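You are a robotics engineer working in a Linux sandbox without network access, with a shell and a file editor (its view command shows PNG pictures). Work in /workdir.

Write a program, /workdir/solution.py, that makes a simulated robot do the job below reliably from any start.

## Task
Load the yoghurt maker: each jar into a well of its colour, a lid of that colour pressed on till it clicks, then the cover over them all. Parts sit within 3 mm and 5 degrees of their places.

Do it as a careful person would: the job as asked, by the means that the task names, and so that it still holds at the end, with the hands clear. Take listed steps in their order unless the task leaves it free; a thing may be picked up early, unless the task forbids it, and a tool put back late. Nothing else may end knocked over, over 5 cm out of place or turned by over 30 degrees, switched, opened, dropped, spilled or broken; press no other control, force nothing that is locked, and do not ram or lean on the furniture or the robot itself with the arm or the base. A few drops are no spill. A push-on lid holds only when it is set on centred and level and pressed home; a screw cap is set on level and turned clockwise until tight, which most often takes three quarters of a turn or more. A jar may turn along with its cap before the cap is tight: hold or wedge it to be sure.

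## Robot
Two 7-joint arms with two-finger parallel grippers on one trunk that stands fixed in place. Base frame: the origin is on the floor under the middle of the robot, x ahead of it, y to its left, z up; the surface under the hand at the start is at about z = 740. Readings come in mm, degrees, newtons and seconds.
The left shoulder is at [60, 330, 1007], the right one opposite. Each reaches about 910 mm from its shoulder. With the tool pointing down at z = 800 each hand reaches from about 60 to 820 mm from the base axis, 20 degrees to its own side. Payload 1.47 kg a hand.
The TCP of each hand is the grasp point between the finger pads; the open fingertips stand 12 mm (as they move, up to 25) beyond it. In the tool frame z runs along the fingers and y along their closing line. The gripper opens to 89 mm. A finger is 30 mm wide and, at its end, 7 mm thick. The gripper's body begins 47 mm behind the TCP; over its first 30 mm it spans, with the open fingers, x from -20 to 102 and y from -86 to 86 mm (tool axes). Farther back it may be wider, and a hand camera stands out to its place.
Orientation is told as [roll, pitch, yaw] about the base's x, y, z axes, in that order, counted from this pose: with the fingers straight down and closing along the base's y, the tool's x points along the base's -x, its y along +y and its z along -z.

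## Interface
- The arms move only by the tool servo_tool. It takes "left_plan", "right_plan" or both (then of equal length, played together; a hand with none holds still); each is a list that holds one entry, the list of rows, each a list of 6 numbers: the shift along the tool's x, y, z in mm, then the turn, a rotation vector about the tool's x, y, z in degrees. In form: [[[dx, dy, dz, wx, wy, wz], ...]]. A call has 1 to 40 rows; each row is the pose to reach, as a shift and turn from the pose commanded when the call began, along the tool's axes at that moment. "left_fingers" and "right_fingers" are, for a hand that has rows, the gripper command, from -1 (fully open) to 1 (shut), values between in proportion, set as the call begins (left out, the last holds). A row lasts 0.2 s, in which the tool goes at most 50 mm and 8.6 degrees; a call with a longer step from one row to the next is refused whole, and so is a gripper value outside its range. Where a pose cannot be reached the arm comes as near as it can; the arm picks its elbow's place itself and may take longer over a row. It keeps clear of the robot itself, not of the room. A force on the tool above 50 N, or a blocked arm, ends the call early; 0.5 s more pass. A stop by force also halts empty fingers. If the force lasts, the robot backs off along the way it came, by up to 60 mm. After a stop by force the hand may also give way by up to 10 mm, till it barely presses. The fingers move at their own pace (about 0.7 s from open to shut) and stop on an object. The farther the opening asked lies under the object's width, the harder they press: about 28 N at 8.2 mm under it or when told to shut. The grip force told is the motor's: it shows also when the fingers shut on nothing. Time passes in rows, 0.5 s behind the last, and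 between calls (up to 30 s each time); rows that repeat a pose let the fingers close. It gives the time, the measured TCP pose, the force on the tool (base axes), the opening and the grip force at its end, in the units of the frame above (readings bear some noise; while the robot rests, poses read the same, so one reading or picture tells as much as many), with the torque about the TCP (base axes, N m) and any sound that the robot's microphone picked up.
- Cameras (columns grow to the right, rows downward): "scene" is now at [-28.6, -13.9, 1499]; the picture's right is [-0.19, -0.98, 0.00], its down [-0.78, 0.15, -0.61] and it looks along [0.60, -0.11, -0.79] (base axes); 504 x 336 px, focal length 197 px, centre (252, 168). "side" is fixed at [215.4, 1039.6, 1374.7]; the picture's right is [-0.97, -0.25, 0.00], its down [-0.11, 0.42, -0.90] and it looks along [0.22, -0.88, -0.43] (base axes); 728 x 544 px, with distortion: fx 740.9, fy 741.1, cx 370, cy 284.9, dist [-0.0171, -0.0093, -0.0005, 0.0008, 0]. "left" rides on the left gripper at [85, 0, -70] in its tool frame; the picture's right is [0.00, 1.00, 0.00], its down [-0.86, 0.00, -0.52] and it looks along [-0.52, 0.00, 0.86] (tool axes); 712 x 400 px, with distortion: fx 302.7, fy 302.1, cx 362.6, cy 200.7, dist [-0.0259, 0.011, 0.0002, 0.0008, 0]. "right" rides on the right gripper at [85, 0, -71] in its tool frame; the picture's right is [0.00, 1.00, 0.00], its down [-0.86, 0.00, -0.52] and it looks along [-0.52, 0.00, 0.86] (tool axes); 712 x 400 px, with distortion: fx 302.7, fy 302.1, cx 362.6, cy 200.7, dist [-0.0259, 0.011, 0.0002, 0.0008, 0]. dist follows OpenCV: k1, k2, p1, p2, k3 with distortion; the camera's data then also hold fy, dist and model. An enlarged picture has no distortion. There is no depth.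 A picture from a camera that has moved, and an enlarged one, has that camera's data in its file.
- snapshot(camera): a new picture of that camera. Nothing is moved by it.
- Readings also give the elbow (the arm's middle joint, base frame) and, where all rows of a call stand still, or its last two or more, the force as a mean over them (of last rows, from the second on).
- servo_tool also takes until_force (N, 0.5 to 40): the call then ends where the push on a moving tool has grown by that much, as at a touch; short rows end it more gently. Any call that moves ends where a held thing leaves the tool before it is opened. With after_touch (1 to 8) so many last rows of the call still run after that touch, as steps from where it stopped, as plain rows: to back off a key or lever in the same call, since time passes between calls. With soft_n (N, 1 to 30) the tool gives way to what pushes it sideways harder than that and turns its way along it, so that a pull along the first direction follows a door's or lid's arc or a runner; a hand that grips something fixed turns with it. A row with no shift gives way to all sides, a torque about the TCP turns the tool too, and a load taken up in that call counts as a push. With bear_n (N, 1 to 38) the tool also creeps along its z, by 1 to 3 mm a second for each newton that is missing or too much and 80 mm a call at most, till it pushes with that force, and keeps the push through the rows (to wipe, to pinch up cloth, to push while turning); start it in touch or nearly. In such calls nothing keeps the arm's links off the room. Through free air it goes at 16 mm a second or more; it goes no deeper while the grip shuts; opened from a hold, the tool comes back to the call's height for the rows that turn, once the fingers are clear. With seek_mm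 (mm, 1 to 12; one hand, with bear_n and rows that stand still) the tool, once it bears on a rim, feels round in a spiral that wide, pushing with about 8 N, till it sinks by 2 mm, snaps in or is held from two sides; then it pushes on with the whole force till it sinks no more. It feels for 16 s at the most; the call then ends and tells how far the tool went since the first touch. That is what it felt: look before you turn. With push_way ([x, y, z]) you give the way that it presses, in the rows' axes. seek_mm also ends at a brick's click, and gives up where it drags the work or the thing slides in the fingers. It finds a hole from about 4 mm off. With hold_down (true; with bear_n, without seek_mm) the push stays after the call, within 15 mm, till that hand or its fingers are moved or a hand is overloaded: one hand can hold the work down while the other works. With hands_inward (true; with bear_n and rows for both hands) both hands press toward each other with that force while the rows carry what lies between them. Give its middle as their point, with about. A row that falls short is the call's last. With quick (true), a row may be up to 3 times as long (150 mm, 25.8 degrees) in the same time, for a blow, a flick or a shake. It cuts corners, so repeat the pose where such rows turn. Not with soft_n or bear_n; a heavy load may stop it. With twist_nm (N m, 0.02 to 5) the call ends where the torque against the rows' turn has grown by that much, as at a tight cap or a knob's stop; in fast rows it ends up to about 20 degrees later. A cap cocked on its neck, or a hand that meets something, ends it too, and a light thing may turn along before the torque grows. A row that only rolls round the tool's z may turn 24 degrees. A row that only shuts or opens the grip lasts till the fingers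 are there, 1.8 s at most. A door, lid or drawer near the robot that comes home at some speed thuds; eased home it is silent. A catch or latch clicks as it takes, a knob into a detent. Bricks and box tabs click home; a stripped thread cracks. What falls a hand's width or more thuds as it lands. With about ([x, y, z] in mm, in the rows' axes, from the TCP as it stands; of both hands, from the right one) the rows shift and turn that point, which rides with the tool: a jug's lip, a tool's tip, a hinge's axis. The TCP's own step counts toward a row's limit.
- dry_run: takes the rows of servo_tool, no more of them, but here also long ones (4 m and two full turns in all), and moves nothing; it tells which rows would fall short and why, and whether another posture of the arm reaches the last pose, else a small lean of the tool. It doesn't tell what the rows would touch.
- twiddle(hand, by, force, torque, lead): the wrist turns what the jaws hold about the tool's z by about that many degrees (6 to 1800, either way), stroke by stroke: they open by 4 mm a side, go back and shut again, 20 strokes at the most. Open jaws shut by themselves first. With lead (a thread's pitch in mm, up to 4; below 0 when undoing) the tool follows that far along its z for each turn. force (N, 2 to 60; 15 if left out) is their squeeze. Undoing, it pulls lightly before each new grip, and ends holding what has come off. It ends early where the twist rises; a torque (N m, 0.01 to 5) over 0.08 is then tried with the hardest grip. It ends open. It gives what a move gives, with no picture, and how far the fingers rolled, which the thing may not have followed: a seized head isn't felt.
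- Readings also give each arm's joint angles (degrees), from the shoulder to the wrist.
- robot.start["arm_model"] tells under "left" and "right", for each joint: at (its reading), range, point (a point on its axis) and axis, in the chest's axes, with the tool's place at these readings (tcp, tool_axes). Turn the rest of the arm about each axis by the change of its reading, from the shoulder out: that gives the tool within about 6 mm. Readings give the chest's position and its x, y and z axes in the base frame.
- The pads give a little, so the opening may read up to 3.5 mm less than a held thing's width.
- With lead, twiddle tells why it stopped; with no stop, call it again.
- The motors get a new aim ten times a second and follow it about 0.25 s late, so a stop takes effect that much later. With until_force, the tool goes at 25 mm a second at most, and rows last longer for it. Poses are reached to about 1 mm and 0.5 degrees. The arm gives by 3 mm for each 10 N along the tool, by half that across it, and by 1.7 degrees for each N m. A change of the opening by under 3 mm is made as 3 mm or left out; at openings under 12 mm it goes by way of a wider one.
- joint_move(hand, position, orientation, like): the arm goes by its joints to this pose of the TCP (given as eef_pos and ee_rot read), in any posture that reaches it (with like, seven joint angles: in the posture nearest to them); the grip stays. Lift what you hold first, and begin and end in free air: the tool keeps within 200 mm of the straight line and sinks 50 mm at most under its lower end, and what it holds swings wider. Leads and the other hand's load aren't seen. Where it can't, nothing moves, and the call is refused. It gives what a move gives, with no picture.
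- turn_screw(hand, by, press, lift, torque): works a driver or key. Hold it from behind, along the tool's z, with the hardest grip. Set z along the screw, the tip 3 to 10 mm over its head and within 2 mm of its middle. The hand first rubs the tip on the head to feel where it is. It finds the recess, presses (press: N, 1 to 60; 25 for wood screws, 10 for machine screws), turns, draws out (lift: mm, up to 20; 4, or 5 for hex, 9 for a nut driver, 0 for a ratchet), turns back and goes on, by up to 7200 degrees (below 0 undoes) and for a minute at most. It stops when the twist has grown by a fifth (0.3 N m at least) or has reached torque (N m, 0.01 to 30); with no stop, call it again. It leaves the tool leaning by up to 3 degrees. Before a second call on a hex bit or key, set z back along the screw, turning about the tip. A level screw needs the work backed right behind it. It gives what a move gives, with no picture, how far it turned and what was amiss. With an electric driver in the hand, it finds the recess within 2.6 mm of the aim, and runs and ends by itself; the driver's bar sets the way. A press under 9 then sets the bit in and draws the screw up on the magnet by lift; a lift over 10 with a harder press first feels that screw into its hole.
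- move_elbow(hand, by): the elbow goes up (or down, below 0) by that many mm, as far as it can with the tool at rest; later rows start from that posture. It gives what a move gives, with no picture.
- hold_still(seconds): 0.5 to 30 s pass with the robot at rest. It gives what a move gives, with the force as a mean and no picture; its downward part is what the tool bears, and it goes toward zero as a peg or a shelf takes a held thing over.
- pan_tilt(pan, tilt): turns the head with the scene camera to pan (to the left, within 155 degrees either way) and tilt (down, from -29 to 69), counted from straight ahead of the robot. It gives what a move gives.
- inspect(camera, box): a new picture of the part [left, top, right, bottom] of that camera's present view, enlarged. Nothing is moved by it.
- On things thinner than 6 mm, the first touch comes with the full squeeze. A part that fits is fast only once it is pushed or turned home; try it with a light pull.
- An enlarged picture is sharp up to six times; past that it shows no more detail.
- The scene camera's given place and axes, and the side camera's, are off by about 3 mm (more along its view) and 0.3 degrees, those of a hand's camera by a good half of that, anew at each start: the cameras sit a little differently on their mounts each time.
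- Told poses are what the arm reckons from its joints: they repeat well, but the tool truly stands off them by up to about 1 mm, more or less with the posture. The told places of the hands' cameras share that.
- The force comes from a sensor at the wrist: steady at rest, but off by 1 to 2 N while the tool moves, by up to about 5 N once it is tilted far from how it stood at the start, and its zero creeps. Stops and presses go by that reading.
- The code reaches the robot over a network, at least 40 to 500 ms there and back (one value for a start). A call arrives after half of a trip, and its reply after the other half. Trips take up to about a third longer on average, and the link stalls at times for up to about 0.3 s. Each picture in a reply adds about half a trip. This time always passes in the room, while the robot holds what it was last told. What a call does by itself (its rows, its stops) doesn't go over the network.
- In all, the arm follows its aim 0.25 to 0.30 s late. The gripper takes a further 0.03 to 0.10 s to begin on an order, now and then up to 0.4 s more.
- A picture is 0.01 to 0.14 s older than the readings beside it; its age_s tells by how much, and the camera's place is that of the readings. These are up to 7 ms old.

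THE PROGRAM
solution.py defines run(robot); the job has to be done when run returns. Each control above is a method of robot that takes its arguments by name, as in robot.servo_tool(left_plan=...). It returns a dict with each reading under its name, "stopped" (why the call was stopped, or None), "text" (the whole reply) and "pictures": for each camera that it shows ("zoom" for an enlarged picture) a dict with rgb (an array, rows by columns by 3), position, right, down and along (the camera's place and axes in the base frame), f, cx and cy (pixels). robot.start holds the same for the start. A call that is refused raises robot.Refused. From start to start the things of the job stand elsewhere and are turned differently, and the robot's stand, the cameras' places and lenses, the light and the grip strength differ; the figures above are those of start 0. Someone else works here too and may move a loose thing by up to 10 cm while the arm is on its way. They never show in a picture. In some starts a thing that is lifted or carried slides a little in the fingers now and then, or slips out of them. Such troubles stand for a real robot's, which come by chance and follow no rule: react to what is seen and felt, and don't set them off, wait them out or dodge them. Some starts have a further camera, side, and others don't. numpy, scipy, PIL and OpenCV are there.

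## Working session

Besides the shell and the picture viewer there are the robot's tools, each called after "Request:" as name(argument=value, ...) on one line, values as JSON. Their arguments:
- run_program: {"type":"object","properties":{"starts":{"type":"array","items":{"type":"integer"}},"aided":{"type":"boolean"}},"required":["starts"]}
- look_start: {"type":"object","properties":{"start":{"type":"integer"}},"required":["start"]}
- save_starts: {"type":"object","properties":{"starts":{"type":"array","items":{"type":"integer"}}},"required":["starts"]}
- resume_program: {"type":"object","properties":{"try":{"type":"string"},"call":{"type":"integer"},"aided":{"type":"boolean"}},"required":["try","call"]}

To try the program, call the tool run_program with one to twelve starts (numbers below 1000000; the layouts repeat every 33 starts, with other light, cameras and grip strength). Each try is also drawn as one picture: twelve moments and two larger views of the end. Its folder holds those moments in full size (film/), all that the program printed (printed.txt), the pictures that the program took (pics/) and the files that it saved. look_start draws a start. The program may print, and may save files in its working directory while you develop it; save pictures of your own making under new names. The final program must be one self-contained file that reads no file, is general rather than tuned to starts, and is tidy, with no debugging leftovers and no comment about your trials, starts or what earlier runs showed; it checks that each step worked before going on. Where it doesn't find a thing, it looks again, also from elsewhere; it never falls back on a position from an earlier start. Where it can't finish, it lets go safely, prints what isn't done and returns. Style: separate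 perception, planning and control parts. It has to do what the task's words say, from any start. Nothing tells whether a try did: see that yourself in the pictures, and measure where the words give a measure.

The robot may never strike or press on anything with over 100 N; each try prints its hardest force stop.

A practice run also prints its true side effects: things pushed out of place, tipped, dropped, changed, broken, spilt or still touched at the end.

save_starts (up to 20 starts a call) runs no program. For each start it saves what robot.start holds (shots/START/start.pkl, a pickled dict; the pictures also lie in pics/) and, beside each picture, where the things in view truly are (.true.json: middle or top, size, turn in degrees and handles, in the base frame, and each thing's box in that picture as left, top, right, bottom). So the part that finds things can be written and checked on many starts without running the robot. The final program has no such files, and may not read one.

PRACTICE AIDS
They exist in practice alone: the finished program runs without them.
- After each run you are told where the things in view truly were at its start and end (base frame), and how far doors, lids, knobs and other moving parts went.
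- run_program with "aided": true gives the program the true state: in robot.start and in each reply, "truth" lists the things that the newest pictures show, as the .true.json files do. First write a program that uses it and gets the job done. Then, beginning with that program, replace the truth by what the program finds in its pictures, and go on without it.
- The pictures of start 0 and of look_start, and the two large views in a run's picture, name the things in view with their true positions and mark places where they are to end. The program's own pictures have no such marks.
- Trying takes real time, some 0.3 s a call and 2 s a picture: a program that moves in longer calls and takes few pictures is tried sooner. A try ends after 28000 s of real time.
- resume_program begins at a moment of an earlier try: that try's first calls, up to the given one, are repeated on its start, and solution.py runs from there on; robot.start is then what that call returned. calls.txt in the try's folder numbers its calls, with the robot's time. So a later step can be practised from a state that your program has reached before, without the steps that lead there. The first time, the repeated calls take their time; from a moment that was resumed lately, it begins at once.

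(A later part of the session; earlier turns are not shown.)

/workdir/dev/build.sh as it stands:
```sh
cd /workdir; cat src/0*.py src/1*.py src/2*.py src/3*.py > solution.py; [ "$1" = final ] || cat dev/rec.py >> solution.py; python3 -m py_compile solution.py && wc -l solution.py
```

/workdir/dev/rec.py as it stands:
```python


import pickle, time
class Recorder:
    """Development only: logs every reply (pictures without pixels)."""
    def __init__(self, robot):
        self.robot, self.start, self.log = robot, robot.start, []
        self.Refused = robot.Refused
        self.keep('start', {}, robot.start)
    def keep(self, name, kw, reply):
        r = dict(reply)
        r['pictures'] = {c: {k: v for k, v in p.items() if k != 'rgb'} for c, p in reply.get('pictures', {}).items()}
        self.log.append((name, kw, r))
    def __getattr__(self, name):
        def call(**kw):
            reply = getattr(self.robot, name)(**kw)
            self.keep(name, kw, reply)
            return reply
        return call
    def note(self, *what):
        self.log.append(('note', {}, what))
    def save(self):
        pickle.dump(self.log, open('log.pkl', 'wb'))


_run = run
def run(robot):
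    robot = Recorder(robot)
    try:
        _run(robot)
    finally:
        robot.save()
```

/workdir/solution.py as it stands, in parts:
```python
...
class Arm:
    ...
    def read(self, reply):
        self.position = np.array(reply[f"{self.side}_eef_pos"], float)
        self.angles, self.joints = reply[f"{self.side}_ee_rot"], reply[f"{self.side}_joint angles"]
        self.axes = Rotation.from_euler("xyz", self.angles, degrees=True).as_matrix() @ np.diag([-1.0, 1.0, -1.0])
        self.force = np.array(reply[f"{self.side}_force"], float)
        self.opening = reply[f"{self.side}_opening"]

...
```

```bash
cd /workdir && sh dev/build.sh final && awk 'length>118{print FILENAME": "FNR": "length}' solution.py; python3 -m pyflakes solution.py 2>&1 | head; python3 - <<'E'
import ast,re,collections
s=open('/workdir/solution.py').read(); t=ast.parse(s)
names=collections.Counter(re.findall(r'[A-Za-z_]\w*',s))
defs=set()
for n in ast.walk(t):
    if isinstance(n,(ast.FunctionDef,ast.ClassDef)): defs.add(n.name)
    if isinstance(n,ast.Name) and isinstance(n.ctx,ast.Store): defs.add(n.id)
    if isinstance(n,ast.Attribute) and isinstance(n.ctx,ast.Store): defs.add(n.attr)
    if isinstance(n,ast.alias): defs.add((n.asname or n.name).split('.')[0])
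print('unused:',sorted(d for d in defs if names[d]==1))
print([l for l in s.splitlines() if re.search(r'open\(|pickle|truth|print\(|trial|start \d|run \d',l)])
E
sed -n 1,330p solution.py
```

```text
1895 solution.py
python3.13: No module named pyflakes
unused: ['__getitem__', 'run']
['                print(f"Setback: {setback}")', '        print(f"Stopped: {error!r}")', '        print(f"Not done: {line}")']
"""Load the yoghurt maker: jars into the wells of their colour, lids on, cover over all.

The file has four parts: the model of the parts and the hand, perception (pictures to
positions), planning (positions to grasps and routes) and control (moves and their checks).
Lengths are in mm, angles in degrees, forces in N, all in the robot's base frame.
"""
import contextlib
import copy
import functools
import itertools
import re
from collections import Counter
from dataclasses import dataclass, field

import cv2
import numpy as np
from scipy import ndimage
from scipy.spatial import ConvexHull
from scipy.spatial.transform import Rotation

# ======================================================================================
# Model: the parts, the hand and what is known of the table
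# ======================================================================================

UP = np.array([0.0, 0.0, 1.0])
SIDES = ("left", "right")
COLOURS = ("red", "yellow", "blue")
NOMINAL_TABLE_Z = 740.0

# Heights count from a part's own underside.
JAR_R, JAR_H = 26.0, 64.0
MOUTH_R = 21.4
LABEL_R, LABEL_LOW, LABEL_HIGH = 26.05, 18.05, 41.95
YOGHURT_R, YOGHURT_LOW, YOGHURT_H = 23.3, 3.0, 49.85
LID_R, LID_H, HOLLOW_R = 27.8, 14.7, 24.0
LID_SEAT = 53.3                      # a closed lid's underside over its jar's underside
COVER_R, COVER_H = 115.0, 87.0
KNOB_R, KNOB_H, KNOB_BEVEL = 16.0, 112.0, 3.0
MAKER_R, LEDGE_H = 118.0, 30.0       # the cover stands on the ledge
DECK_R, DECK_H = 110.0, 38.0         # the jars stand on the deck
WELLS, WELL_CIRCLE_R = 7, 75.0
RIM_INNER_R, RIM_OUTER_R, RIM_H, RIM_BEVEL = 26.9, 30.8, 50.2, 2.1

RADIUS = {"jar": JAR_R, "lid": LID_R, "cover": COVER_R}
HEIGHT = {"jar": JAR_H, "lid": LID_H, "cover": KNOB_H}
GRIP_WIDTH = {"jar": 2 * JAR_R, "lid": 2 * LID_R, "cover": 2 * KNOB_R}
APPROACH_GAP = {"jar": 13.0, "lid": 13.0, "cover": 20.0}   # opening beyond the grip width
RELEASE_GAP = 8.0

FULL_OPENING = 88.8
FINGER_HALF_WIDTH, FINGER_CORNER_R = 16.3, 4.0


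def level(angle):
    """Horizontal unit vector(s) at that angle from the x axis."""
    a = np.radians(angle)
    return np.stack([np.cos(a), np.sin(a), np.zeros_like(a)], axis=-1)


def unit(v):
    return v / (np.linalg.norm(v, axis=-1, keepdims=True) + 1e-12)


def flat_distance(a, b):
    return np.linalg.norm(np.asarray(a)[..., :2] - np.asarray(b)[..., :2], axis=-1)


def wrapped(angle):
    return (angle + 180) % 360 - 180


def bearing(vector):
    return np.degrees(np.arctan2(vector[1], vector[0]))


def attitude(heading, tilt):
    """Tool axes (as columns) with a level closing line.

    The camera's side of the hand faces `heading`; the fingers lean that way by `tilt`.
    """
    heading, tilt = np.broadcast_arrays(np.asarray(heading, float), np.radians(tilt))
    ahead, cos, sin = level(heading), np.cos(tilt)[..., None], np.sin(tilt)[..., None]
    x, z = cos * ahead + sin * UP, sin * ahead - cos * UP
    return np.stack([x, np.cross(z, x), z], axis=-1)


def fingertip(opening):
    """How far the fingertips stand beyond the TCP: the linkage extends them as they shut."""
    across = 35.47 - (FULL_OPENING - opening) / 2
    return np.sqrt(55.0 ** 2 - across ** 2) - 29.95


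def finger_boxes(opening):
    """The fingers and their linkage as boxes (low corner, high corner) in the tool frame."""
    pad, tip = opening / 2, fingertip(opening)
    parts = [(FINGER_HALF_WIDTH, pad, pad + 7, tip - 42, tip),
             (8.5, pad + 7, pad + 13, tip - 42, tip - 10),
             (18.0, pad - 3, pad + 21, tip - 56, tip - 42),
             (15.0, pad + 21, pad + 32, tip - 70, tip - 49),
             (15.0, pad + 32, pad + 42, tip - 78, tip - 59)]
    boxes = []
    for half, inner, outer, back, front in parts:
        boxes.append(((-half, inner, back), (half, outer, front)))
        boxes.append(((-half, -outer, back), (half, -inner, front)))
    return np.array(boxes)


@dataclass(eq=False)
class Part:
    """A jar, a lid or the cover. `base` is the middle of its underside, `up` leads to its top.
    A lid has the same outer shape either way up, so an `upturned` one is told by that flag alone."""
    kind: str
    colour: str
    base: np.ndarray
    up: np.ndarray = field(default_factory=UP.copy)
    upturned: bool = False
    times_staged: int = 0
    setbacks: int = 0

    def __str__(self):
        return f"{self.colour} {self.kind}".strip()

    @staticmethod
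    def resting(kind, colour, spot, up):
        """The part as it rests over that spot of the table: upright or lying."""
        centre = spot + (RADIUS[kind] if abs(up[2]) < 0.5 else HEIGHT[kind] / 2) * UP
        return Part(kind, colour, centre - HEIGHT[kind] / 2 * up, up)

    @property
    def upright(self):
        return self.up[2] > 0.5

    @property
    def lying(self):
        return abs(self.up[2]) < 0.5

    @property
    def centre(self):
        return self.base + HEIGHT[self.kind] / 2 * self.up

    @property
    def spot(self):
        """The middle of its footprint."""
        return self.centre - (RADIUS[self.kind] if self.lying else HEIGHT[self.kind] / 2) * UP

    @property
    def axes(self):
        return Rotation.align_vectors(self.up, UP)[0].as_matrix()

    def columns(self):
        """Upright cylinders (x, y, radius, bottom, top) that enclose it."""
        (x, y, z), radius, height = self.spot, RADIUS[self.kind], HEIGHT[self.kind]
        if self.kind == "cover":
            return [(x, y, COVER_R, z, z + COVER_H), (x, y, KNOB_R, z, z + KNOB_H)]
        if self.lying:
            return [(x, y, np.hypot(radius, height / 2), z, z + 2 * radius)]
        return [(x, y, radius, z, z + height)]


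@dataclass(eq=False)
class Seat:
    """A place in the maker for one part; `well` is None for the cover's."""
    kind: str
    colour: str
    well: int
    filled: bool = False
    offset: np.ndarray = field(default_factory=lambda: np.zeros(3))   # play in the well

    def __str__(self):
        return self.kind if self.well is None else f"{self.colour} {self.kind} of well {self.well}"


@dataclass
class Grip:
    """A part in the fingers: its base is at `offset` in the tool frame, and it stands upright
    when the hand has that `tilt`. A jar held `by_ends` lies instead, with its top toward the
    tool's y (1) or away from it (-1)."""
    part: Part
    offset: np.ndarray
    tilt: float
    by_ends: int = 0

    @property
    def width(self):
        return JAR_H if self.by_ends else GRIP_WIDTH[self.part.kind]

    @property
    def axes(self):
        """The part's axes in the tool frame."""
        return attitude(0, self.tilt).T @ Rotation.from_euler("x", 90 * self.by_ends, degrees=True).as_matrix()

    def pose(self, spot, heading, lean=0.0):
        """The hand's pose(s) [x, y, z, heading, tilt] with the part resting on that spot; a
        lean of 90 lays it with its top toward the heading, one of -90 away from it."""
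        kind, (heading, tilt) = self.part.kind, np.broadcast_arrays(heading, self.tilt - lean)
        centre = spot + (RADIUS[kind] if lean or self.by_ends else HEIGHT[kind] / 2) * UP
        position = centre - attitude(heading, tilt) @ (self.offset + HEIGHT[kind] / 2 * self.axes[:, 2])
        return np.concatenate([position, heading[..., None], tilt[..., None]], axis=-1)


class Maker:
    def __init__(self, base, yaw, colours):
        self.base, self.yaw, self.colours = np.array(base, float), yaw, list(colours)
        self.seats = {kind: [Seat(kind, c, i) for i, c in enumerate(colours)]
                      for kind in ("jar", "lid")}
        self.seats["cover"] = [Seat("cover", "", None)]

    @property
    def axes(self):
        return Rotation.from_euler("z", self.yaw, degrees=True).as_matrix()

    def well(self, index):
        """The middle of a well's floor."""
        return self.base + WELL_CIRCLE_R * level(self.yaw + index * 360 / WELLS) + DECK_H * UP

    def place(self, seat):
        """Where the underside of the part in that seat belongs."""
        if seat.kind == "cover":
            return self.base + LEDGE_H * UP
        jar = self.well(seat.well) + self.seats["jar"][seat.well].offset
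        return jar if seat.kind == "jar" else jar + LID_SEAT * UP

    def part_in(self, seat):
        return Part(seat.kind, seat.colour, self.place(seat))

    def vacant(self, kind):
        """Seats of that kind that can take a part now."""
        return [s for s in self.seats[kind] if not s.filled
                and (kind != "lid" or self.seats["jar"][s.well].filled)]

    def wanted(self):
        """How many parts of each (kind, colour) it has yet to get."""
        return Counter((s.kind, s.colour) for seats in self.seats.values() for s in seats if not s.filled)

    def contents(self):
        return [self.part_in(s) for seats in self.seats.values() for s in seats if s.filled]

    def columns(self):
        x, y, z = self.base
        return [(x, y, MAKER_R, z, z + LEDGE_H), (x, y, DECK_R, z, z + RIM_H)]


@dataclass
class World:
    maker: Maker
    loose: list                      # parts that still lie about
    room: object = None              # the obstacles that aren't part of the job
    known_table: list = field(default_factory=list)   # spots where parts were seen standing

    @property
    def table_z(self):
        return self.maker.base[2]

    def on_table(self, spot):
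        return spot[2] < self.table_z + 10

    def inset(self, spots):
        """How far these spots lie within the stretch of table on which parts have been seen."""
        faces = ConvexHull(np.array(self.known_table)[:, :2], qhull_options="QJ").equations
        return -(spots[..., :2] @ faces[:, :2].T + faces[:, 2]).max(axis=-1)

    def columns(self, without=()):
        parts = [p for p in self.loose if p not in without] + self.maker.contents()
        return np.array(self.maker.columns() + [c for p in parts for c in p.columns()])

    def missing(self):
        """(kind, colour) of the parts that are neither in the maker nor known to lie about."""
        return list((self.maker.wanted() - Counter((p.kind, p.colour) for p in self.loose)).elements())

    def count_in(self, part, seat):
        self.loose.remove(part)
        seat.filled = True

    def count_seated(self):
        """Count in the jars and the cover that sit in a seat of theirs; a lid has yet to click."""
        for seat in self.maker.vacant("jar") + self.maker.vacant("cover"):
            for part in self.loose:
                fits = (part.kind, part.colour) == (seat.kind, seat.colour)
                if fits and np.linalg.norm(part.base - self.maker.place(seat)) < 3:
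                    self.count_in(part, seat)
                    break

    def take_over(self, earlier):
        """Keep what an earlier look at the table has taught."""
        self.known_table = [self.maker.base] + [part.spot for part in self.loose]
        if earlier:
            self.room = earlier.room
            self.known_table += earlier.known_table
            for part, old in itertools.product(self.loose, earlier.loose):
                if part.kind == old.kind and flat_distance(part.spot, old.spot) < 20:
                    part.upturned, part.times_staged, part.setbacks = old.upturned, old.times_staged, old.setbacks


class Room:
    """Heights of the furniture and other things round the job, and distances from them."""

    def __init__(self, corner, cell, heights, table_z):
        self.cell = cell
        self.origin = np.array([*corner, table_z])
        levels = table_z + cell * np.arange(int(450 / cell))
        free = levels > heights[..., None]
        self.distance = (ndimage.distance_transform_edt(free).astype(np.float32) * cell
                         if not free.all() else np.full(free.shape, 1e3, np.float32))

    def clearance(self, points):
        index = np.moveaxis((points - self.origin) / self.cell, -1, 0)
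        return ndimage.map_coordinates(self.distance, index, order=1, mode="nearest")


# ======================================================================================
# Perception: from pictures to the places of the parts and the heights of the room
# ======================================================================================

# Weights of R, G and B that make a surface stand out from what lies round it. Where that
# depends on the light ("any"), every change of colour counts.
SIGNAL = {"red": (1, -1, 0), "yellow": (0.5, 0.5, -1), "blue": (-1, 0, 1),
          "pale": (0.6, 0.4, 0), "dark": (-0.4, -0.4, -0.2), "any": (0, 0, 0)}
PALE = len(COLOURS)                  # the channel of View.tints that follows the colours
EDGE_STEP, EDGE_BLUR, LEAST_EDGE = 0.5, 0.9, 2.0       # pixels, pixels, grey levels a pixel
PRIOR_WEIGHT = 4.0                   # neighbouring edge points err alike, so they count for less


def ramp(value, low, high):
    return np.clip((value - low) / (high - low), 0, 1)


def remap(image, pixels, outside=0):
    """The image at these (column, row) places, of any array shape."""
    flat = pixels.reshape(-1, 2).astype(np.float32)
    padded = np.resize(flat, (len(flat) // 512 + 1, 512, 2))
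```

Request:
run_program(starts=[145,146,147,148,149,150,151,152,153,154,155,156])

```text
start 145: the program ran to its end; ended at 915 s after 541 calls; force stops 0; side effects: none; picture: runs/038_start145/film.png
truly, at the start (base frame, mm): yoghurt maker middle [730.0, -90.0, 765.0], turned -90.0 degrees; blueberry yoghurt jar middle [728.0, 89.0, 772.0], turned 99.0 degrees; maple yoghurt jar middle [768.0, 178.0, 772.0], turned -125.0 degrees; strawberry yoghurt jar middle [742.0, 315.0, 772.0], turned -38.0 degrees; maple yoghurt jar middle [613.0, 84.0, 772.0], turned 44.0 degrees; blueberry yoghurt jar middle [820.0, 260.0, 772.0], turned -90.0 degrees; strawberry yoghurt jar middle [661.0, 268.0, 772.0], turned 0.0 degrees; maple yoghurt jar middle [670.0, 172.0, 772.0], turned -115.0 degrees; yoghurt maker cover middle [817.0, -372.0, 796.0], turned -85.0 degrees; blue jar lid middle [565.0, -13.0, 747.0], turned -1.0 degrees; yellow jar lid middle [631.0, -401.0, 747.0], turned 104.0 degrees; red jar lid middle [565.0, -87.0, 747.0], turned -3.0 degrees; yellow jar lid middle [562.0, 165.0, 747.0], turned 0.0 degrees; blue jar lid middle [611.0, -266.0, 747.0], turned 144.0 degrees; red jar lid middle [506.0, 245.0, 747.0], turned -159.0 degrees; yellow jar lid middle [549.0, -177.0, 747.0], turned -12.0 degrees
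truly, at the end (base frame, mm): yoghurt maker middle [730.0, -90.0, 765.0], turned -90.0 degrees; blueberry yoghurt jar middle [797.0, -58.0, 810.0], turned 87.0 degrees; maple yoghurt jar middle [684.0, -149.0, 810.0], turned -151.0 degrees; strawberry yoghurt jar middle [748.0, -163.0, 810.0], turned -174.0 degrees; maple yoghurt jar middle [684.0, -31.0, 810.0], turned 38.0 degrees; blueberry yoghurt jar middle [656.0, -90.0, 810.0], turned -157.0 degrees; strawberry yoghurt jar middle [748.0, -17.0, 810.0], turned -22.0 degrees; maple yoghurt jar middle [798.0, -123.0, 810.0], turned -99.0 degrees; yoghurt maker cover middle [731.0, -90.0, 826.0], turned -61.0 degrees; blue jar lid middle [797.0, -58.0, 839.0], turned 10.0 degrees; yellow jar lid middle [798.0, -123.0, 839.0], turned 167.0 degrees; red jar lid middle [748.0, -163.0, 839.0], turned -24.0 degrees; yellow jar lid middle [684.0, -31.0, 839.0], turned -19.0 degrees; blue jar lid middle [656.0, -90.0, 839.0], turned -141.0 degrees; red jar lid middle [748.0, -17.0, 839.0], turned 147.0 degrees; yellow jar lid middle [684.0, -149.0, 839.0], turned -27.0 degrees
Setback: the blue jar slipped out of the fingers

start 146: the program ran to its end; ended at 1126 s after 656 calls; force stops 0; side effects: none; picture: runs/038_start146/film.png
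truly, at the start (base frame, mm): yoghurt maker middle [627.0, -102.0, 765.0], turned -88.0 degrees; blueberry yoghurt jar middle [621.0, 189.0, 772.0], turned -105.0 degrees; maple yoghurt jar middle [719.0, 81.0, 772.0], turned 8.0 degrees; strawberry yoghurt jar middle [474.0, 264.0, 772.0], turned 30.0 degrees; maple yoghurt jar middle [536.0, 96.0, 772.0], turned -115.0 degrees; blueberry yoghurt jar middle [742.0, 283.0, 772.0], turned 167.0 degrees; strawberry yoghurt jar middle [702.0, 181.0, 772.0], turned -92.0 degrees; maple yoghurt jar middle [633.0, 91.0, 772.0], turned 38.0 degrees; yoghurt maker cover middle [687.0, -397.0, 796.0], turned -62.0 degrees; blue jar lid middle [447.0, 172.0, 747.0], turned 47.0 degrees; yellow jar lid middle [454.0, -232.0, 747.0], turned 15.0 degrees; red jar lid middle [447.0, -38.0, 747.0], turned -79.0 degrees; yellow jar lid middle [630.0, 284.0, 747.0], turned 123.0 degrees; blue jar lid middle [415.0, -324.0, 747.0], turned 157.0 degrees; red jar lid middle [436.0, 61.0, 747.0], turned -115.0 degrees; yellow jar lid middle [448.0, -123.0, 747.0], turned 163.0 degrees
truly, at the end (base frame, mm): yoghurt maker middle [627.0, -102.0, 765.0], turned -88.0 degrees; blueberry yoghurt jar middle [553.0, -106.0, 810.0], turned -169.0 degrees; maple yoghurt jar middle [583.0, -163.0, 810.0], turned 46.0 degrees; strawberry yoghurt jar middle [647.0, -175.0, 810.0], turned -11.0 degrees; maple yoghurt jar middle [697.0, -133.0, 810.0], turned -140.0 degrees; blueberry yoghurt jar middle [695.0, -68.0, 810.0], turned -151.0 degrees; strawberry yoghurt jar middle [642.0, -29.0, 810.0], turned -96.0 degrees; maple yoghurt jar middle [579.0, -46.0, 810.0], turned 24.0 degrees; yoghurt maker cover middle [628.0, -103.0, 826.0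], turned -34.0 degrees; blue jar lid middle [553.0, -106.0, 839.0], turned -2.0 degrees; yellow jar lid middle [579.0, -46.0, 839.0], turned 29.0 degrees; red jar lid middle [647.0, -175.0, 839.0], turned -105.0 degrees; yellow jar lid middle [583.0, -163.0, 839.0], turned 105.0 degrees; blue jar lid middle [695.0, -68.0, 839.0], turned 110.0 degrees; red jar lid middle [642.0, -29.0, 839.0], turned -159.0 degrees; yellow jar lid middle [697.0, -133.0, 839.0], turned 177.0 degrees
Setback: the blue jar is no longer where it was
Setback: the blue jar slipped out of the fingers
Setback: no jar for the places left is in sight and in reach

start 147: the program ran to its end; ended at 920 s after 489 calls; force stops 0; side effects: none; picture: runs/038_start147/film.png
truly, at the start (base frame, mm): yoghurt maker middle [678.0, -202.0, 765.0], turned -92.0 degrees; blueberry yoghurt jar middle [595.0, 1.0, 772.0], turned -39.0 degrees; maple yoghurt jar middle [798.0, -15.0, 772.0], turned 8.0 degrees; strawberry yoghurt jar middle [562.0, 175.0, 772.0], turned 26.0 degrees; maple yoghurt jar middle [512.0, 60.0, 772.0], turned -14.0 degrees; blueberry yoghurt jar middle [778.0, 127.0, 772.0], turned -77.0 degrees; strawberry yoghurt jar middle [664.0, 122.0, 772.0], turned -164.0 degrees; maple yoghurt jar middle [690.0, 4.0, 772.0], turned -126.0 degrees; yoghurt maker cover middle [755.0, -477.0, 796.0], turned -172.0 degrees; blue jar lid middle [512.0, -105.0, 747.0], turned 0.0 degrees; yellow jar lid middle [554.0, -390.0, 747.0], turned -62.0 degrees; red jar lid middle [502.0, -189.0, 747.0], turned -87.0 degrees; yellow jar lid middle [462.0, 168.0, 747.0], turned 46.0 degrees; blue jar lid middle [512.0, -557.0, 747.0], turned -159.0 degrees; red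 jar lid middle [512.0, -20.0, 747.0], turned 0.0 degrees; yellow jar lid middle [497.0, -297.0, 747.0], turned -102.0 degrees
truly, at the end (base frame, mm): yoghurt maker middle [678.0, -202.0, 765.0], turned -92.0 degrees; blueberry yoghurt jar middle [747.0, -172.0, 810.0], turned -58.0 degrees; maple yoghurt jar middle [630.0, -259.0, 810.0], turned 8.0 degrees; strawberry yoghurt jar middle [699.0, -130.0, 810.0], turned -27.0 degrees; maple yoghurt jar middle [634.0, -141.0, 810.0], turned -27.0 degrees; blueberry yoghurt jar middle [604.0, -200.0, 810.0], turned -105.0 degrees; strawberry yoghurt jar middle [692.0, -276.0, 810.0], turned 165.0 degrees; maple yoghurt jar middle [745.0, -237.0, 810.0], turned -96.0 degrees; yoghurt maker cover middle [678.0, -202.0, 826.0], turned -148.0 degrees; blue jar lid middle [604.0, -200.0, 839.0], turned 47.0 degrees; yellow jar lid middle [745.0, -237.0, 839.0], turned -2.0 degrees; red jar lid middle [699.0, -130.0, 839.0], turned -127.0 degrees; yellow jar lid middle [634.0, -141.0, 839.0], turned 18.0 degrees; blue jar lid middle [747.0, -172.0, 839.0], turned 176.0 degrees; red jar lid middle [692.0, -276.0, 839.0], turned -30.0 degrees; yellow jar lid middle [630.0, -259.0, 839.0], turned -125.0 degrees
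Setback: the red lid is no longer where it was

start 148: the program ran to its end; ended at 2657 s after 1411 calls; force stops 0; side effects: yogurt jar broken; spilled 69 ml or g; something was spilt; picture: runs/038_start148/film.png
truly, at the start (base frame, mm): yoghurt maker middle [629.0, -70.0, 765.0], turned -93.0 degrees; blueberry yoghurt jar middle [447.0, 218.0, 772.0], turned 124.0 degrees; maple yoghurt jar middle [720.0, 179.0, 772.0], turned -90.0 degrees; strawberry yoghurt jar middle [622.0, 316.0, 772.0], turned 38.0 degrees; maple yoghurt jar middle [654.0, 98.0, 772.0], turned 93.0 degrees; blueberry yoghurt jar middle [725.0, 267.0, 772.0], turned -91.0 degrees; strawberry yoghurt jar middle [547.0, 227.0, 772.0], turned -75.0 degrees; maple yoghurt jar middle [547.0, 124.0, 772.0], turned -10.0 degrees; yoghurt maker cover middle [675.0, -345.0, 796.0], turned -177.0 degrees; blue jar lid middle [443.0, 33.0, 747.0], turned 1.0 degrees; yellow jar lid middle [472.0, -251.0, 747.0], turned -21.0 degrees; red jar lid middle [443.0, -45.0, 747.0], turned -1.0 degrees; yellow jar lid middle [478.0, 317.0, 747.0], turned -47.0 degrees; blue jar lid middle [421.0, -344.0, 747.0], turned -110.0 degrees; red jar lid middle [464.0, 108.0, 747.0], turned -97.0 degrees; yellow jar lid middle [439.0, -130.0, 747.0], turned -8.0 degrees
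truly, at the end (base frame, mm): yoghurt maker middle [629.0, -70.0, 765.0], turned -93.0 degrees; blueberry yoghurt jar middle [699.0, -41.0, 810.0], turned 96.0 degrees; maple yoghurt jar middle [581.0, -127.0, 810.0], turned -119.0 degrees; strawberry yoghurt jar middle [2946.0, 11520.0, -59975.0], turned 29.0 degrees; maple yoghurt jar middle [696.0, -106.0, 810.0], turned -173.0 degrees; blueberry yoghurt jar middle [554.0, -67.0, 810.0], turned -124.0 degrees; strawberry yoghurt jar middle [650.0, 1.0, 810.0], turned -86.0 degrees; maple yoghurt jar middle [587.0, -9.0, 810.0], turned -21.0 degrees; yoghurt maker cover middle [675.0, -345.0, 796.0], turned -177.0 degrees; blue jar lid middle [443.0, 33.0, 747.0], turned 1.0 degrees; yellow jar lid middle [587.0, -9.0, 839.0], turned -1.0 degrees; red jar lid middle [650.0, 1.0, 839.0], turned 19.0 degrees; yellow jar lid middle [581.0, -127.0, 839.0], turned -86.0 degrees; blue jar lid middle [525.0, -288.0, 747.0], turned -135.0 degrees; red jar lid middle [464.0, 108.0, 747.0], turned -97.0 degrees; yellow jar lid middle [439.0, -130.0, 747.0], turned -8.0 degrees
Setback: the yellow jar slipped out of the fingers
Setback: the red jar slipped out of the fingers
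Setback: no jar for the places left is in sight and in reach
Setback: no jar for the places left is in sight and in reach
Setback: no jar for the places left is in sight and in reach
Setback: no jar for the places left is in sight and in reach
Setback: no jar for the places left is in sight and in reach
Setback: no jar for the places left is in sight and in reach
Setback: the blue lid slipped out of the fingers
Setback: no jar for the places left is in sight and in reach
Setback: no jar for the places left is in sight and in reach
Setback: no jar for the places left is in sight and in reach
Setback: no jar for the places left is in sight and in reach
Setback: no jar for the places left is in sight and in reach
Setback: the blue lid lies the other way up
Setback: no jar for the places left is in sight and in reach
Not done: the red jar of well 5 is not in place
Not done: the blue lid of well 0 is not in place
Not done: the blue lid of well 3 is not in place
Not done: the red lid of well 5 is not in place
Not done: the yellow lid of well 6 is not in place
Not done: the cover is not in place

start 149: the program ran to its end; ended at 755 s after 461 calls; force stops 0; side effects: none; picture: runs/038_start149/film.png
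truly, at the start (base frame, mm): yoghurt maker middle [647.0, -256.0, 765.0], turned -89.0 degrees; blueberry yoghurt jar middle [642.0, 125.0, 772.0], turned -50.0 degrees; maple yoghurt jar middle [706.0, -49.0, 772.0], turned -74.0 degrees; strawberry yoghurt jar middle [560.0, 116.0, 772.0], turned -91.0 degrees; maple yoghurt jar middle [464.0, -64.0, 772.0], turned -129.0 degrees; blueberry yoghurt jar middle [730.0, 123.0, 772.0], turned -95.0 degrees; strawberry yoghurt jar middle [702.0, 37.0, 772.0], turned -16.0 degrees; maple yoghurt jar middle [616.0, 24.0, 772.0], turned -112.0 degrees; yoghurt maker cover middle [708.0, -525.0, 796.0], turned -86.0 degrees; blue jar lid middle [449.0, -170.0, 747.0], turned -3.0 degrees; yellow jar lid middle [482.0, -478.0, 747.0], turned 24.0 degrees; red jar lid middle [430.0, -244.0, 747.0], turned -4.0 degrees; yellow jar lid middle [435.0, 48.0, 747.0], turned -14.0 degrees; blue jar lid middle [463.0, -597.0, 747.0], turned 150.0 degrees; red jar lid middle [590.0, -61.0, 747.0], turned -1.0 degrees; yellow jar lid middle [458.0, -359.0, 747.0], turned 178.0 degrees
truly, at the end (base frame, mm): yoghurt maker middle [647.0, -256.0, 765.0], turned -89.0 degrees; blueberry yoghurt jar middle [715.0, -221.0, 810.0], turned -59.0 degrees; maple yoghurt jar middle [602.0, -315.0, 810.0], turned -96.0 degrees; strawberry yoghurt jar middle [663.0, -182.0, 810.0], turned -116.0 degrees; maple yoghurt jar middle [600.0, -197.0, 810.0], turned -133.0 degrees; blueberry yoghurt jar middle [573.0, -256.0, 810.0], turned 174.0 degrees; strawberry yoghurt jar middle [666.0, -329.0, 810.0], turned -46.0 degrees; maple yoghurt jar middle [716.0, -286.0, 810.0], turned -91.0 degrees; yoghurt maker cover middle [649.0, -255.0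, 826.0], turned -62.0 degrees; blue jar lid middle [573.0, -256.0, 839.0], turned 43.0 degrees; yellow jar lid middle [600.0, -197.0, 839.0], turned 68.0 degrees; red jar lid middle [663.0, -182.0, 839.0], turned -10.0 degrees; yellow jar lid middle [716.0, -286.0, 839.0], turned -10.0 degrees; blue jar lid middle [715.0, -221.0, 839.0], turned 134.0 degrees; red jar lid middle [666.0, -329.0, 839.0], turned -28.0 degrees; yellow jar lid middle [602.0, -315.0, 839.0], turned 159.0 degrees

start 150: the program ran to its end; ended at 851 s after 499 calls; force stops 0; side effects: none; picture: runs/038_start150/film.png
truly, at the start (base frame, mm): yoghurt maker middle [630.0, -90.0, 765.0], turned -90.0 degrees; blueberry yoghurt jar middle [441.0, 259.0, 772.0], turned 58.0 degrees; maple yoghurt jar middle [647.0, 303.0, 772.0], turned -80.0 degrees; strawberry yoghurt jar middle [713.0, 87.0, 772.0], turned 18.0 degrees; maple yoghurt jar middle [630.0, 176.0, 772.0], turned -93.0 degrees; blueberry yoghurt jar middle [717.0, 199.0, 772.0], turned -106.0 degrees; strawberry yoghurt jar middle [555.0, 78.0, 772.0], turned -9.0 degrees; maple yoghurt jar middle [526.0, 278.0, 772.0], turned 167.0 degrees; yoghurt maker cover middle [683.0, -381.0, 796.0], turned -60.0 degrees; blue jar lid middle [464.0, -4.0, 747.0], turned 2.0 degrees; yellow jar lid middle [465.0, -468.0, 747.0], turned 85.0 degrees; red jar lid middle [439.0, -90.0, 747.0], turned 0.0 degrees; yellow jar lid middle [529.0, 168.0, 747.0], turned 164.0 degrees; blue jar lid middle [465.0, -337.0, 747.0], turned -2.0 degrees; red jar lid middle [442.0, 128.0, 747.0], turned 4.0 degrees; yellow jar lid middle [435.0, -217.0, 747.0], turned -63.0 degrees
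truly, at the end (base frame, mm): yoghurt maker middle [630.0, -90.0, 765.0], turned -90.0 degrees; blueberry yoghurt jar middle [698.0, -58.0, 810.0], turned 59.0 degrees; maple yoghurt jar middle [584.0, -31.0, 810.0], turned 171.0 degrees; strawberry yoghurt jar middle [647.0, -17.0, 810.0], turned 18.0 degrees; maple yoghurt jar middle [699.0, -122.0, 810.0], turned -116.0 degrees; blueberry yoghurt jar middle [555.0, -90.0, 810.0], turned -130.0 degrees; strawberry yoghurt jar middle [648.0, -163.0, 810.0], turned -33.0 degrees; maple yoghurt jar middle [584.0, -149.0, 810.0], turned 131.0 degrees; yoghurt maker cover middle [631.0, -89.0, 826.0], turned -33.0 degrees; blue jar lid middle [698.0, -58.0, 839.0], turned -9.0 degrees; yellow jar lid middle [584.0, -149.0, 839.0], turned 78.0 degrees; red jar lid middle [647.0, -17.0, 839.0], turned -31.0 degrees; yellow jar lid middle [584.0, -31.0, 839.0], turned 147.0 degrees; blue jar lid middle [555.0, -90.0, 839.0], turned 81.0 degrees; red jar lid middle [648.0, -163.0, 839.0], turned -31.0 degrees; yellow jar lid middle [699.0, -122.0, 839.0], turned -27.0 degrees
Setback: the yellow jar is no longer where it was

start 151: the program ran to its end; ended at 908 s after 499 calls; force stops 0; side effects: none; picture: runs/038_start151/film.png
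truly, at the start (base frame, mm): yoghurt maker middle [581.0, -80.0, 765.0], turned -90.0 degrees; blueberry yoghurt jar middle [485.0, 89.0, 772.0], turned 70.0 degrees; maple yoghurt jar middle [709.0, 90.0, 772.0], turned 90.0 degrees; strawberry yoghurt jar middle [500.0, 260.0, 772.0], turned -73.0 degrees; maple yoghurt jar middle [619.0, 95.0, 772.0], turned -90.0 degrees; blueberry yoghurt jar middle [700.0, 287.0, 772.0], turned 119.0 degrees; strawberry yoghurt jar middle [697.0, 180.0, 772.0], turned -67.0 degrees; maple yoghurt jar middle [406.0, 174.0, 772.0], turned -115.0 degrees; yoghurt maker cover middle [628.0, -361.0, 796.0], turned 165.0 degrees; blue jar lid middle [373.0, 73.0, 747.0], turned -17.0 degrees; yellow jar lid middle [409.0, -282.0, 747.0], turned 25.0 degrees; red jar lid middle [405.0, -61.0, 747.0], turned 39.0 degrees; yellow jar lid middle [405.0, 292.0, 747.0], turned -3.0 degrees; blue jar lid middle [431.0, -383.0, 747.0], turned -4.0 degrees; red jar lid middle [598.0, 191.0, 747.0], turned 122.0 degrees; yellow jar lid middle [408.0, -151.0, 747.0], turned 0.0 degrees
truly, at the end (base frame, mm): yoghurt maker middle [581.0, -80.0, 765.0], turned -90.0 degrees; blueberry yoghurt jar middle [650.0, -48.0, 810.0], turned 82.0 degrees; maple yoghurt jar middle [536.0, -22.0, 810.0], turned 72.0 degrees; strawberry yoghurt jar middle [599.0, -8.0, 810.0], turned -86.0 degrees; maple yoghurt jar middle [535.0, -139.0, 810.0], turned -112.0 degrees; blueberry yoghurt jar middle [506.0, -81.0, 810.0], turned 101.0 degrees; strawberry yoghurt jar middle [598.0, -154.0, 810.0], turned -94.0 degrees; maple yoghurt jar middle [650.0, -112.0, 810.0], turned -150.0 degrees; yoghurt maker cover middle [582.0, -80.0, 826.0], turned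 -167.0 degrees; blue jar lid middle [650.0, -48.0, 839.0], turned -30.0 degrees; yellow jar lid middle [536.0, -22.0, 839.0], turned 46.0 degrees; red jar lid middle [598.0, -154.0, 839.0], turned 18.0 degrees; yellow jar lid middle [650.0, -112.0, 839.0], turned -14.0 degrees; blue jar lid middle [506.0, -81.0, 839.0], turned 104.0 degrees; red jar lid middle [599.0, -8.0, 839.0], turned 114.0 degrees; yellow jar lid middle [535.0, -139.0, 839.0], turned 10.0 degrees
Setback: the yellow jar is no longer where it was

start 152: the program ran to its end; ended at 895 s after 530 calls; force stops 0; side effects: none; picture: runs/038_start152/film.png
truly, at the start (base frame, mm): yoghurt maker middle [737.0, -139.0, 765.0], turned -88.0 degrees; blueberry yoghurt jar middle [553.0, 205.0, 772.0], turned -101.0 degrees; maple yoghurt jar middle [751.0, 217.0, 772.0], turned 179.0 degrees; strawberry yoghurt jar middle [677.0, 217.0, 772.0], turned 175.0 degrees; maple yoghurt jar middle [843.0, 39.0, 772.0], turned 85.0 degrees; blueberry yoghurt jar middle [830.0, 234.0, 772.0], turned -66.0 degrees; strawberry yoghurt jar middle [734.0, 122.0, 772.0], turned 105.0 degrees; maple yoghurt jar middle [653.0, 109.0, 772.0], turned -87.0 degrees; yoghurt maker cover middle [803.0, -420.0, 796.0], turned -11.0 degrees; blue jar lid middle [558.0, -17.0, 747.0], turned -9.0 degrees; yellow jar lid middle [607.0, -360.0, 747.0], turned 26.0 degrees; red jar lid middle [556.0, -131.0, 747.0], turned -9.0 degrees; yellow jar lid middle [580.0, 109.0, 747.0], turned 88.0 degrees; blue jar lid middle [556.0, -503.0, 747.0], turned -86.0 degrees; red jar lid middle [707.0, 32.0, 747.0], turned 97.0 degrees; yellow jar lid middle [554.0, -245.0, 747.0], turned 9.0 degrees
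truly, at the end (base frame, mm): yoghurt maker middle [737.0, -139.0, 765.0], turned -88.0 degrees; blueberry yoghurt jar middle [804.0, -104.0, 810.0], turned -131.0 degrees; maple yoghurt jar middle [691.0, -199.0, 810.0], turned 133.0 degrees; strawberry yoghurt jar middle [752.0, -66.0, 810.0], turned 156.0 degrees; maple yoghurt jar middle [689.0, -82.0, 810.0], turned 95.0 degrees; blueberry yoghurt jar middle [663.0, -142.0, 810.0], turned -147.0 degrees; strawberry yoghurt jar middle [756.0, -212.0, 810.0], turned 80.0 degrees; maple yoghurt jar middle [806.0, -170.0, 810.0], turned -67.0 degrees; yoghurt maker cover middle [738.0, -139.0, 826.0], turned 12.0 degrees; blue jar lid middle [804.0, -104.0, 839.0], turned -59.0 degrees; yellow jar lid middle [806.0, -170.0, 839.0], turned 86.0 degrees; red jar lid middle [756.0, -212.0, 839.0], turned -21.0 degrees; yellow jar lid middle [691.0, -199.0, 839.0], turned 24.0 degrees; blue jar lid middle [663.0, -142.0, 839.0], turned 10.0 degrees; red jar lid middle [752.0, -66.0, 839.0], turned 66.0 degrees; yellow jar lid middle [689.0, -82.0, 839.0], turned 26.0 degrees
Setback: the red lid is no longer where it was

start 153: the program ran to its end; ended at 894 s after 520 calls; force stops 0; side effects: none; picture: runs/038_start153/film.png
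truly, at the start (base frame, mm): yoghurt maker middle [730.0, -140.0, 765.0], turned -90.0 degrees; blueberry yoghurt jar middle [743.0, 118.0, 772.0], turned -104.0 degrees; maple yoghurt jar middle [829.0, 42.0, 772.0], turned -94.0 degrees; strawberry yoghurt jar middle [698.0, 256.0, 772.0], turned 62.0 degrees; maple yoghurt jar middle [706.0, 31.0, 772.0], turned -69.0 degrees; blueberry yoghurt jar middle [568.0, 106.0, 772.0], turned 153.0 degrees; strawberry yoghurt jar middle [795.0, 232.0, 772.0], turned 95.0 degrees; maple yoghurt jar middle [650.0, 176.0, 772.0], turned -165.0 degrees; yoghurt maker cover middle [790.0, -412.0, 796.0], turned -81.0 degrees; blue jar lid middle [563.0, -61.0, 747.0], turned -5.0 degrees; yellow jar lid middle [565.0, -324.0, 747.0], turned -37.0 degrees; red jar lid middle [559.0, -137.0, 747.0], turned -6.0 degrees; yellow jar lid middle [554.0, 206.0, 747.0], turned 127.0 degrees; blue jar lid middle [592.0, -419.0, 747.0], turned -149.0 degrees; red jar lid middle [552.0, 28.0, 747.0], turned -5.0 degrees; yellow jar lid middle [538.0, -228.0, 747.0], turned -132.0 degrees
truly, at the end (base frame, mm): yoghurt maker middle [730.0, -140.0, 765.0], turned -90.0 degrees; blueberry yoghurt jar middle [655.0, -139.0, 810.0], turned -125.0 degrees; maple yoghurt jar middle [684.0, -198.0, 810.0], turned -113.0 degrees; strawberry yoghurt jar middle [748.0, -66.0, 810.0], turned 39.0 degrees; maple yoghurt jar middle [684.0, -81.0, 810.0], turned -37.0 degrees; blueberry yoghurt jar middle [798.0, -107.0, 810.0], turned 130.0 degrees; strawberry yoghurt jar middle [748.0, -213.0, 810.0], turned 2.0 degrees; maple yoghurt jar middle [798.0, -172.0, 810.0], turned -149.0 degrees; yoghurt maker cover middle [731.0, -139.0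, 826.0], turned -59.0 degrees; blue jar lid middle [655.0, -139.0, 839.0], turned 45.0 degrees; yellow jar lid middle [684.0, -81.0, 839.0], turned -14.0 degrees; red jar lid middle [748.0, -213.0, 839.0], turned -43.0 degrees; yellow jar lid middle [798.0, -172.0, 839.0], turned 136.0 degrees; blue jar lid middle [798.0, -107.0, 839.0], turned -152.0 degrees; red jar lid middle [748.0, -66.0, 839.0], turned -40.0 degrees; yellow jar lid middle [684.0, -198.0, 839.0], turned -168.0 degrees

start 154: the program ran to its end; ended at 1153 s after 536 calls; force stops 0; side effects: none; picture: runs/038_start154/film.png
truly, at the start (base frame, mm): yoghurt maker middle [580.0, -190.0, 765.0], turned -90.0 degrees; blueberry yoghurt jar middle [584.0, 107.0, 772.0], turned -90.0 degrees; maple yoghurt jar middle [680.0, -20.0, 772.0], turned -85.0 degrees; strawberry yoghurt jar middle [499.0, 180.0, 772.0], turned 152.0 degrees; maple yoghurt jar middle [581.0, -14.0, 772.0], turned 88.0 degrees; blueberry yoghurt jar middle [681.0, 187.0, 772.0], turned 19.0 degrees; strawberry yoghurt jar middle [680.0, 67.0, 772.0], turned -26.0 degrees; maple yoghurt jar middle [502.0, 39.0, 772.0], turned -107.0 degrees; yoghurt maker cover middle [653.0, -513.0, 796.0], turned -169.0 degrees; blue jar lid middle [399.0, 176.0, 747.0], turned -131.0 degrees; yellow jar lid middle [411.0, -371.0, 747.0], turned 155.0 degrees; red jar lid middle [401.0, -144.0, 747.0], turned -29.0 degrees; yellow jar lid middle [408.0, 75.0, 747.0], turned -17.0 degrees; blue jar lid middle [451.0, -514.0, 747.0], turned 28.0 degrees; red jar lid middle [357.0, -29.0, 747.0], turned 34.0 degrees; yellow jar lid middle [413.0, -264.0, 747.0], turned 9.0 degrees
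truly, at the end (base frame, mm): yoghurt maker middle [580.0, -190.0, 765.0], turned -90.0 degrees; blueberry yoghurt jar middle [649.0, -157.0, 810.0], turned -114.0 degrees; maple yoghurt jar middle [534.0, -131.0, 810.0], turned -87.0 degrees; strawberry yoghurt jar middle [598.0, -263.0, 810.0], turned 100.0 degrees; maple yoghurt jar middle [534.0, -249.0, 810.0], turned 140.0 degrees; blueberry yoghurt jar middle [505.0, -191.0, 810.0], turned 168.0 degrees; strawberry yoghurt jar middle [598.0, -117.0, 810.0], turned -38.0 degrees; maple yoghurt jar middle [649.0, -223.0, 810.0], turned -91.0 degrees; yoghurt maker cover middle [581.0, -190.0, 826.0], turned -137.0 degrees; blue jar lid middle [505.0, -191.0, 839.0], turned 179.0 degrees; yellow jar lid middle [534.0, -131.0, 839.0], turned -170.0 degrees; red jar lid middle [598.0, -263.0, 839.0], turned -50.0 degrees; yellow jar lid middle [534.0, -249.0, 839.0], turned -91.0 degrees; blue jar lid middle [649.0, -157.0, 839.0], turned 25.0 degrees; red jar lid middle [598.0, -117.0, 839.0], turned -10.0 degrees; yellow jar lid middle [649.0, -223.0, 839.0], turned 78.0 degrees
Setback: the yellow jar slipped out of the fingers

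start 155: the program ran to its end; ended at 795 s after 470 calls; force stops 0; side effects: none; picture: runs/038_start155/film.png
truly, at the start (base frame, mm): yoghurt maker middle [691.0, -205.0, 765.0], turned -88.0 degrees; blueberry yoghurt jar middle [679.0, -33.0, 772.0], turned -167.0 degrees; maple yoghurt jar middle [782.0, -32.0, 772.0], turned -82.0 degrees; strawberry yoghurt jar middle [447.0, 111.0, 772.0], turned 107.0 degrees; maple yoghurt jar middle [694.0, 42.0, 772.0], turned -176.0 degrees; blueberry yoghurt jar middle [693.0, 164.0, 772.0], turned 6.0 degrees; strawberry yoghurt jar middle [772.0, 104.0, 772.0], turned -82.0 degrees; maple yoghurt jar middle [596.0, 28.0, 772.0], turned 76.0 degrees; yoghurt maker cover middle [744.0, -470.0, 796.0], turned 174.0 degrees; blue jar lid middle [487.0, -95.0, 747.0], turned -1.0 degrees; yellow jar lid middle [527.0, -383.0, 747.0], turned 150.0 degrees; red jar lid middle [500.0, -179.0, 747.0], turned 117.0 degrees; yellow jar lid middle [587.0, 153.0, 747.0], turned -137.0 degrees; blue jar lid middle [542.0, -477.0, 747.0], turned -95.0 degrees; red jar lid middle [488.0, -1.0, 747.0], turned -7.0 degrees; yellow jar lid middle [521.0, -291.0, 747.0], turned -8.0 degrees
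truly, at the end (base frame, mm): yoghurt maker middle [691.0, -205.0, 765.0], turned -88.0 degrees; blueberry yoghurt jar middle [758.0, -169.0, 810.0], turned 175.0 degrees; maple yoghurt jar middle [759.0, -235.0, 810.0], turned -21.0 degrees; strawberry yoghurt jar middle [711.0, -277.0, 810.0], turned 62.0 degrees; maple yoghurt jar middle [647.0, -265.0, 810.0], turned 160.0 degrees; blueberry yoghurt jar middle [616.0, -208.0, 810.0], turned -43.0 degrees; strawberry yoghurt jar middle [705.0, -130.0, 810.0], turned -100.0 degrees; maple yoghurt jar middle [642.0, -147.0, 810.0], turned 76.0 degrees; yoghurt maker cover middle [691.0, -204.0, 826.0], turned -163.0 degrees; blue jar lid middle [616.0, -208.0, 839.0], turned 47.0 degrees; yellow jar lid middle [642.0, -147.0, 839.0], turned -176.0 degrees; red jar lid middle [711.0, -277.0, 839.0], turned 103.0 degrees; yellow jar lid middle [759.0, -235.0, 839.0], turned -127.0 degrees; blue jar lid middle [758.0, -169.0, 839.0], turned -130.0 degrees; red jar lid middle [705.0, -130.0, 839.0], turned -42.0 degrees; yellow jar lid middle [647.0, -265.0, 839.0], turned -21.0 degrees

start 156: the program ran to its end; ended at 830 s after 465 calls; force stops 0; side effects: none; picture: runs/038_start156/film.png
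truly, at the start (base frame, mm): yoghurt maker middle [680.0, -140.0, 765.0], turned -90.0 degrees; blueberry yoghurt jar middle [500.0, 139.0, 772.0], turned -65.0 degrees; maple yoghurt jar middle [768.0, 61.0, 772.0], turned -92.0 degrees; strawberry yoghurt jar middle [609.0, 247.0, 772.0], turned 98.0 degrees; maple yoghurt jar middle [619.0, 35.0, 772.0], turned 99.0 degrees; blueberry yoghurt jar middle [772.0, 240.0, 772.0], turned 26.0 degrees; strawberry yoghurt jar middle [790.0, 152.0, 772.0], turned 97.0 degrees; maple yoghurt jar middle [625.0, 129.0, 772.0], turned 154.0 degrees; yoghurt maker cover middle [692.0, -416.0, 796.0], turned -98.0 degrees; blue jar lid middle [508.0, -53.0, 747.0], turned -73.0 degrees; yellow jar lid middle [502.0, -360.0, 747.0], turned -8.0 degrees; red jar lid middle [509.0, -131.0, 747.0], turned 0.0 degrees; yellow jar lid middle [501.0, 234.0, 747.0], turned -41.0 degrees; blue jar lid middle [469.0, -468.0, 747.0], turned 46.0 degrees; red jar lid middle [498.0, 54.0, 747.0], turned 13.0 degrees; yellow jar lid middle [501.0, -232.0, 747.0], turned -38.0 degrees
truly, at the end (base frame, mm): yoghurt maker middle [680.0, -140.0, 765.0], turned -90.0 degrees; blueberry yoghurt jar middle [606.0, -139.0, 810.0], turned -83.0 degrees; maple yoghurt jar middle [633.0, -82.0, 810.0], turned -92.0 degrees; strawberry yoghurt jar middle [697.0, -213.0, 810.0], turned 62.0 degrees; maple yoghurt jar middle [634.0, -198.0, 810.0], turned 38.0 degrees; blueberry yoghurt jar middle [747.0, -108.0, 810.0], turned -44.0 degrees; strawberry yoghurt jar middle [697.0, -67.0, 810.0], turned 64.0 degrees; maple yoghurt jar middle [748.0, -172.0, 810.0], turned 174.0 degrees; yoghurt maker cover middle [681.0, -139.0, 826.0], turned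 -72.0 degrees; blue jar lid middle [747.0, -108.0, 839.0], turned -147.0 degrees; yellow jar lid middle [634.0, -198.0, 839.0], turned -31.0 degrees; red jar lid middle [697.0, -67.0, 839.0], turned -37.0 degrees; yellow jar lid middle [748.0, -172.0, 839.0], turned -35.0 degrees; blue jar lid middle [606.0, -139.0, 839.0], turned 134.0 degrees; red jar lid middle [697.0, -213.0, 839.0], turned -18.0 degrees; yellow jar lid middle [633.0, -82.0, 839.0], turned -7.0 degrees
```

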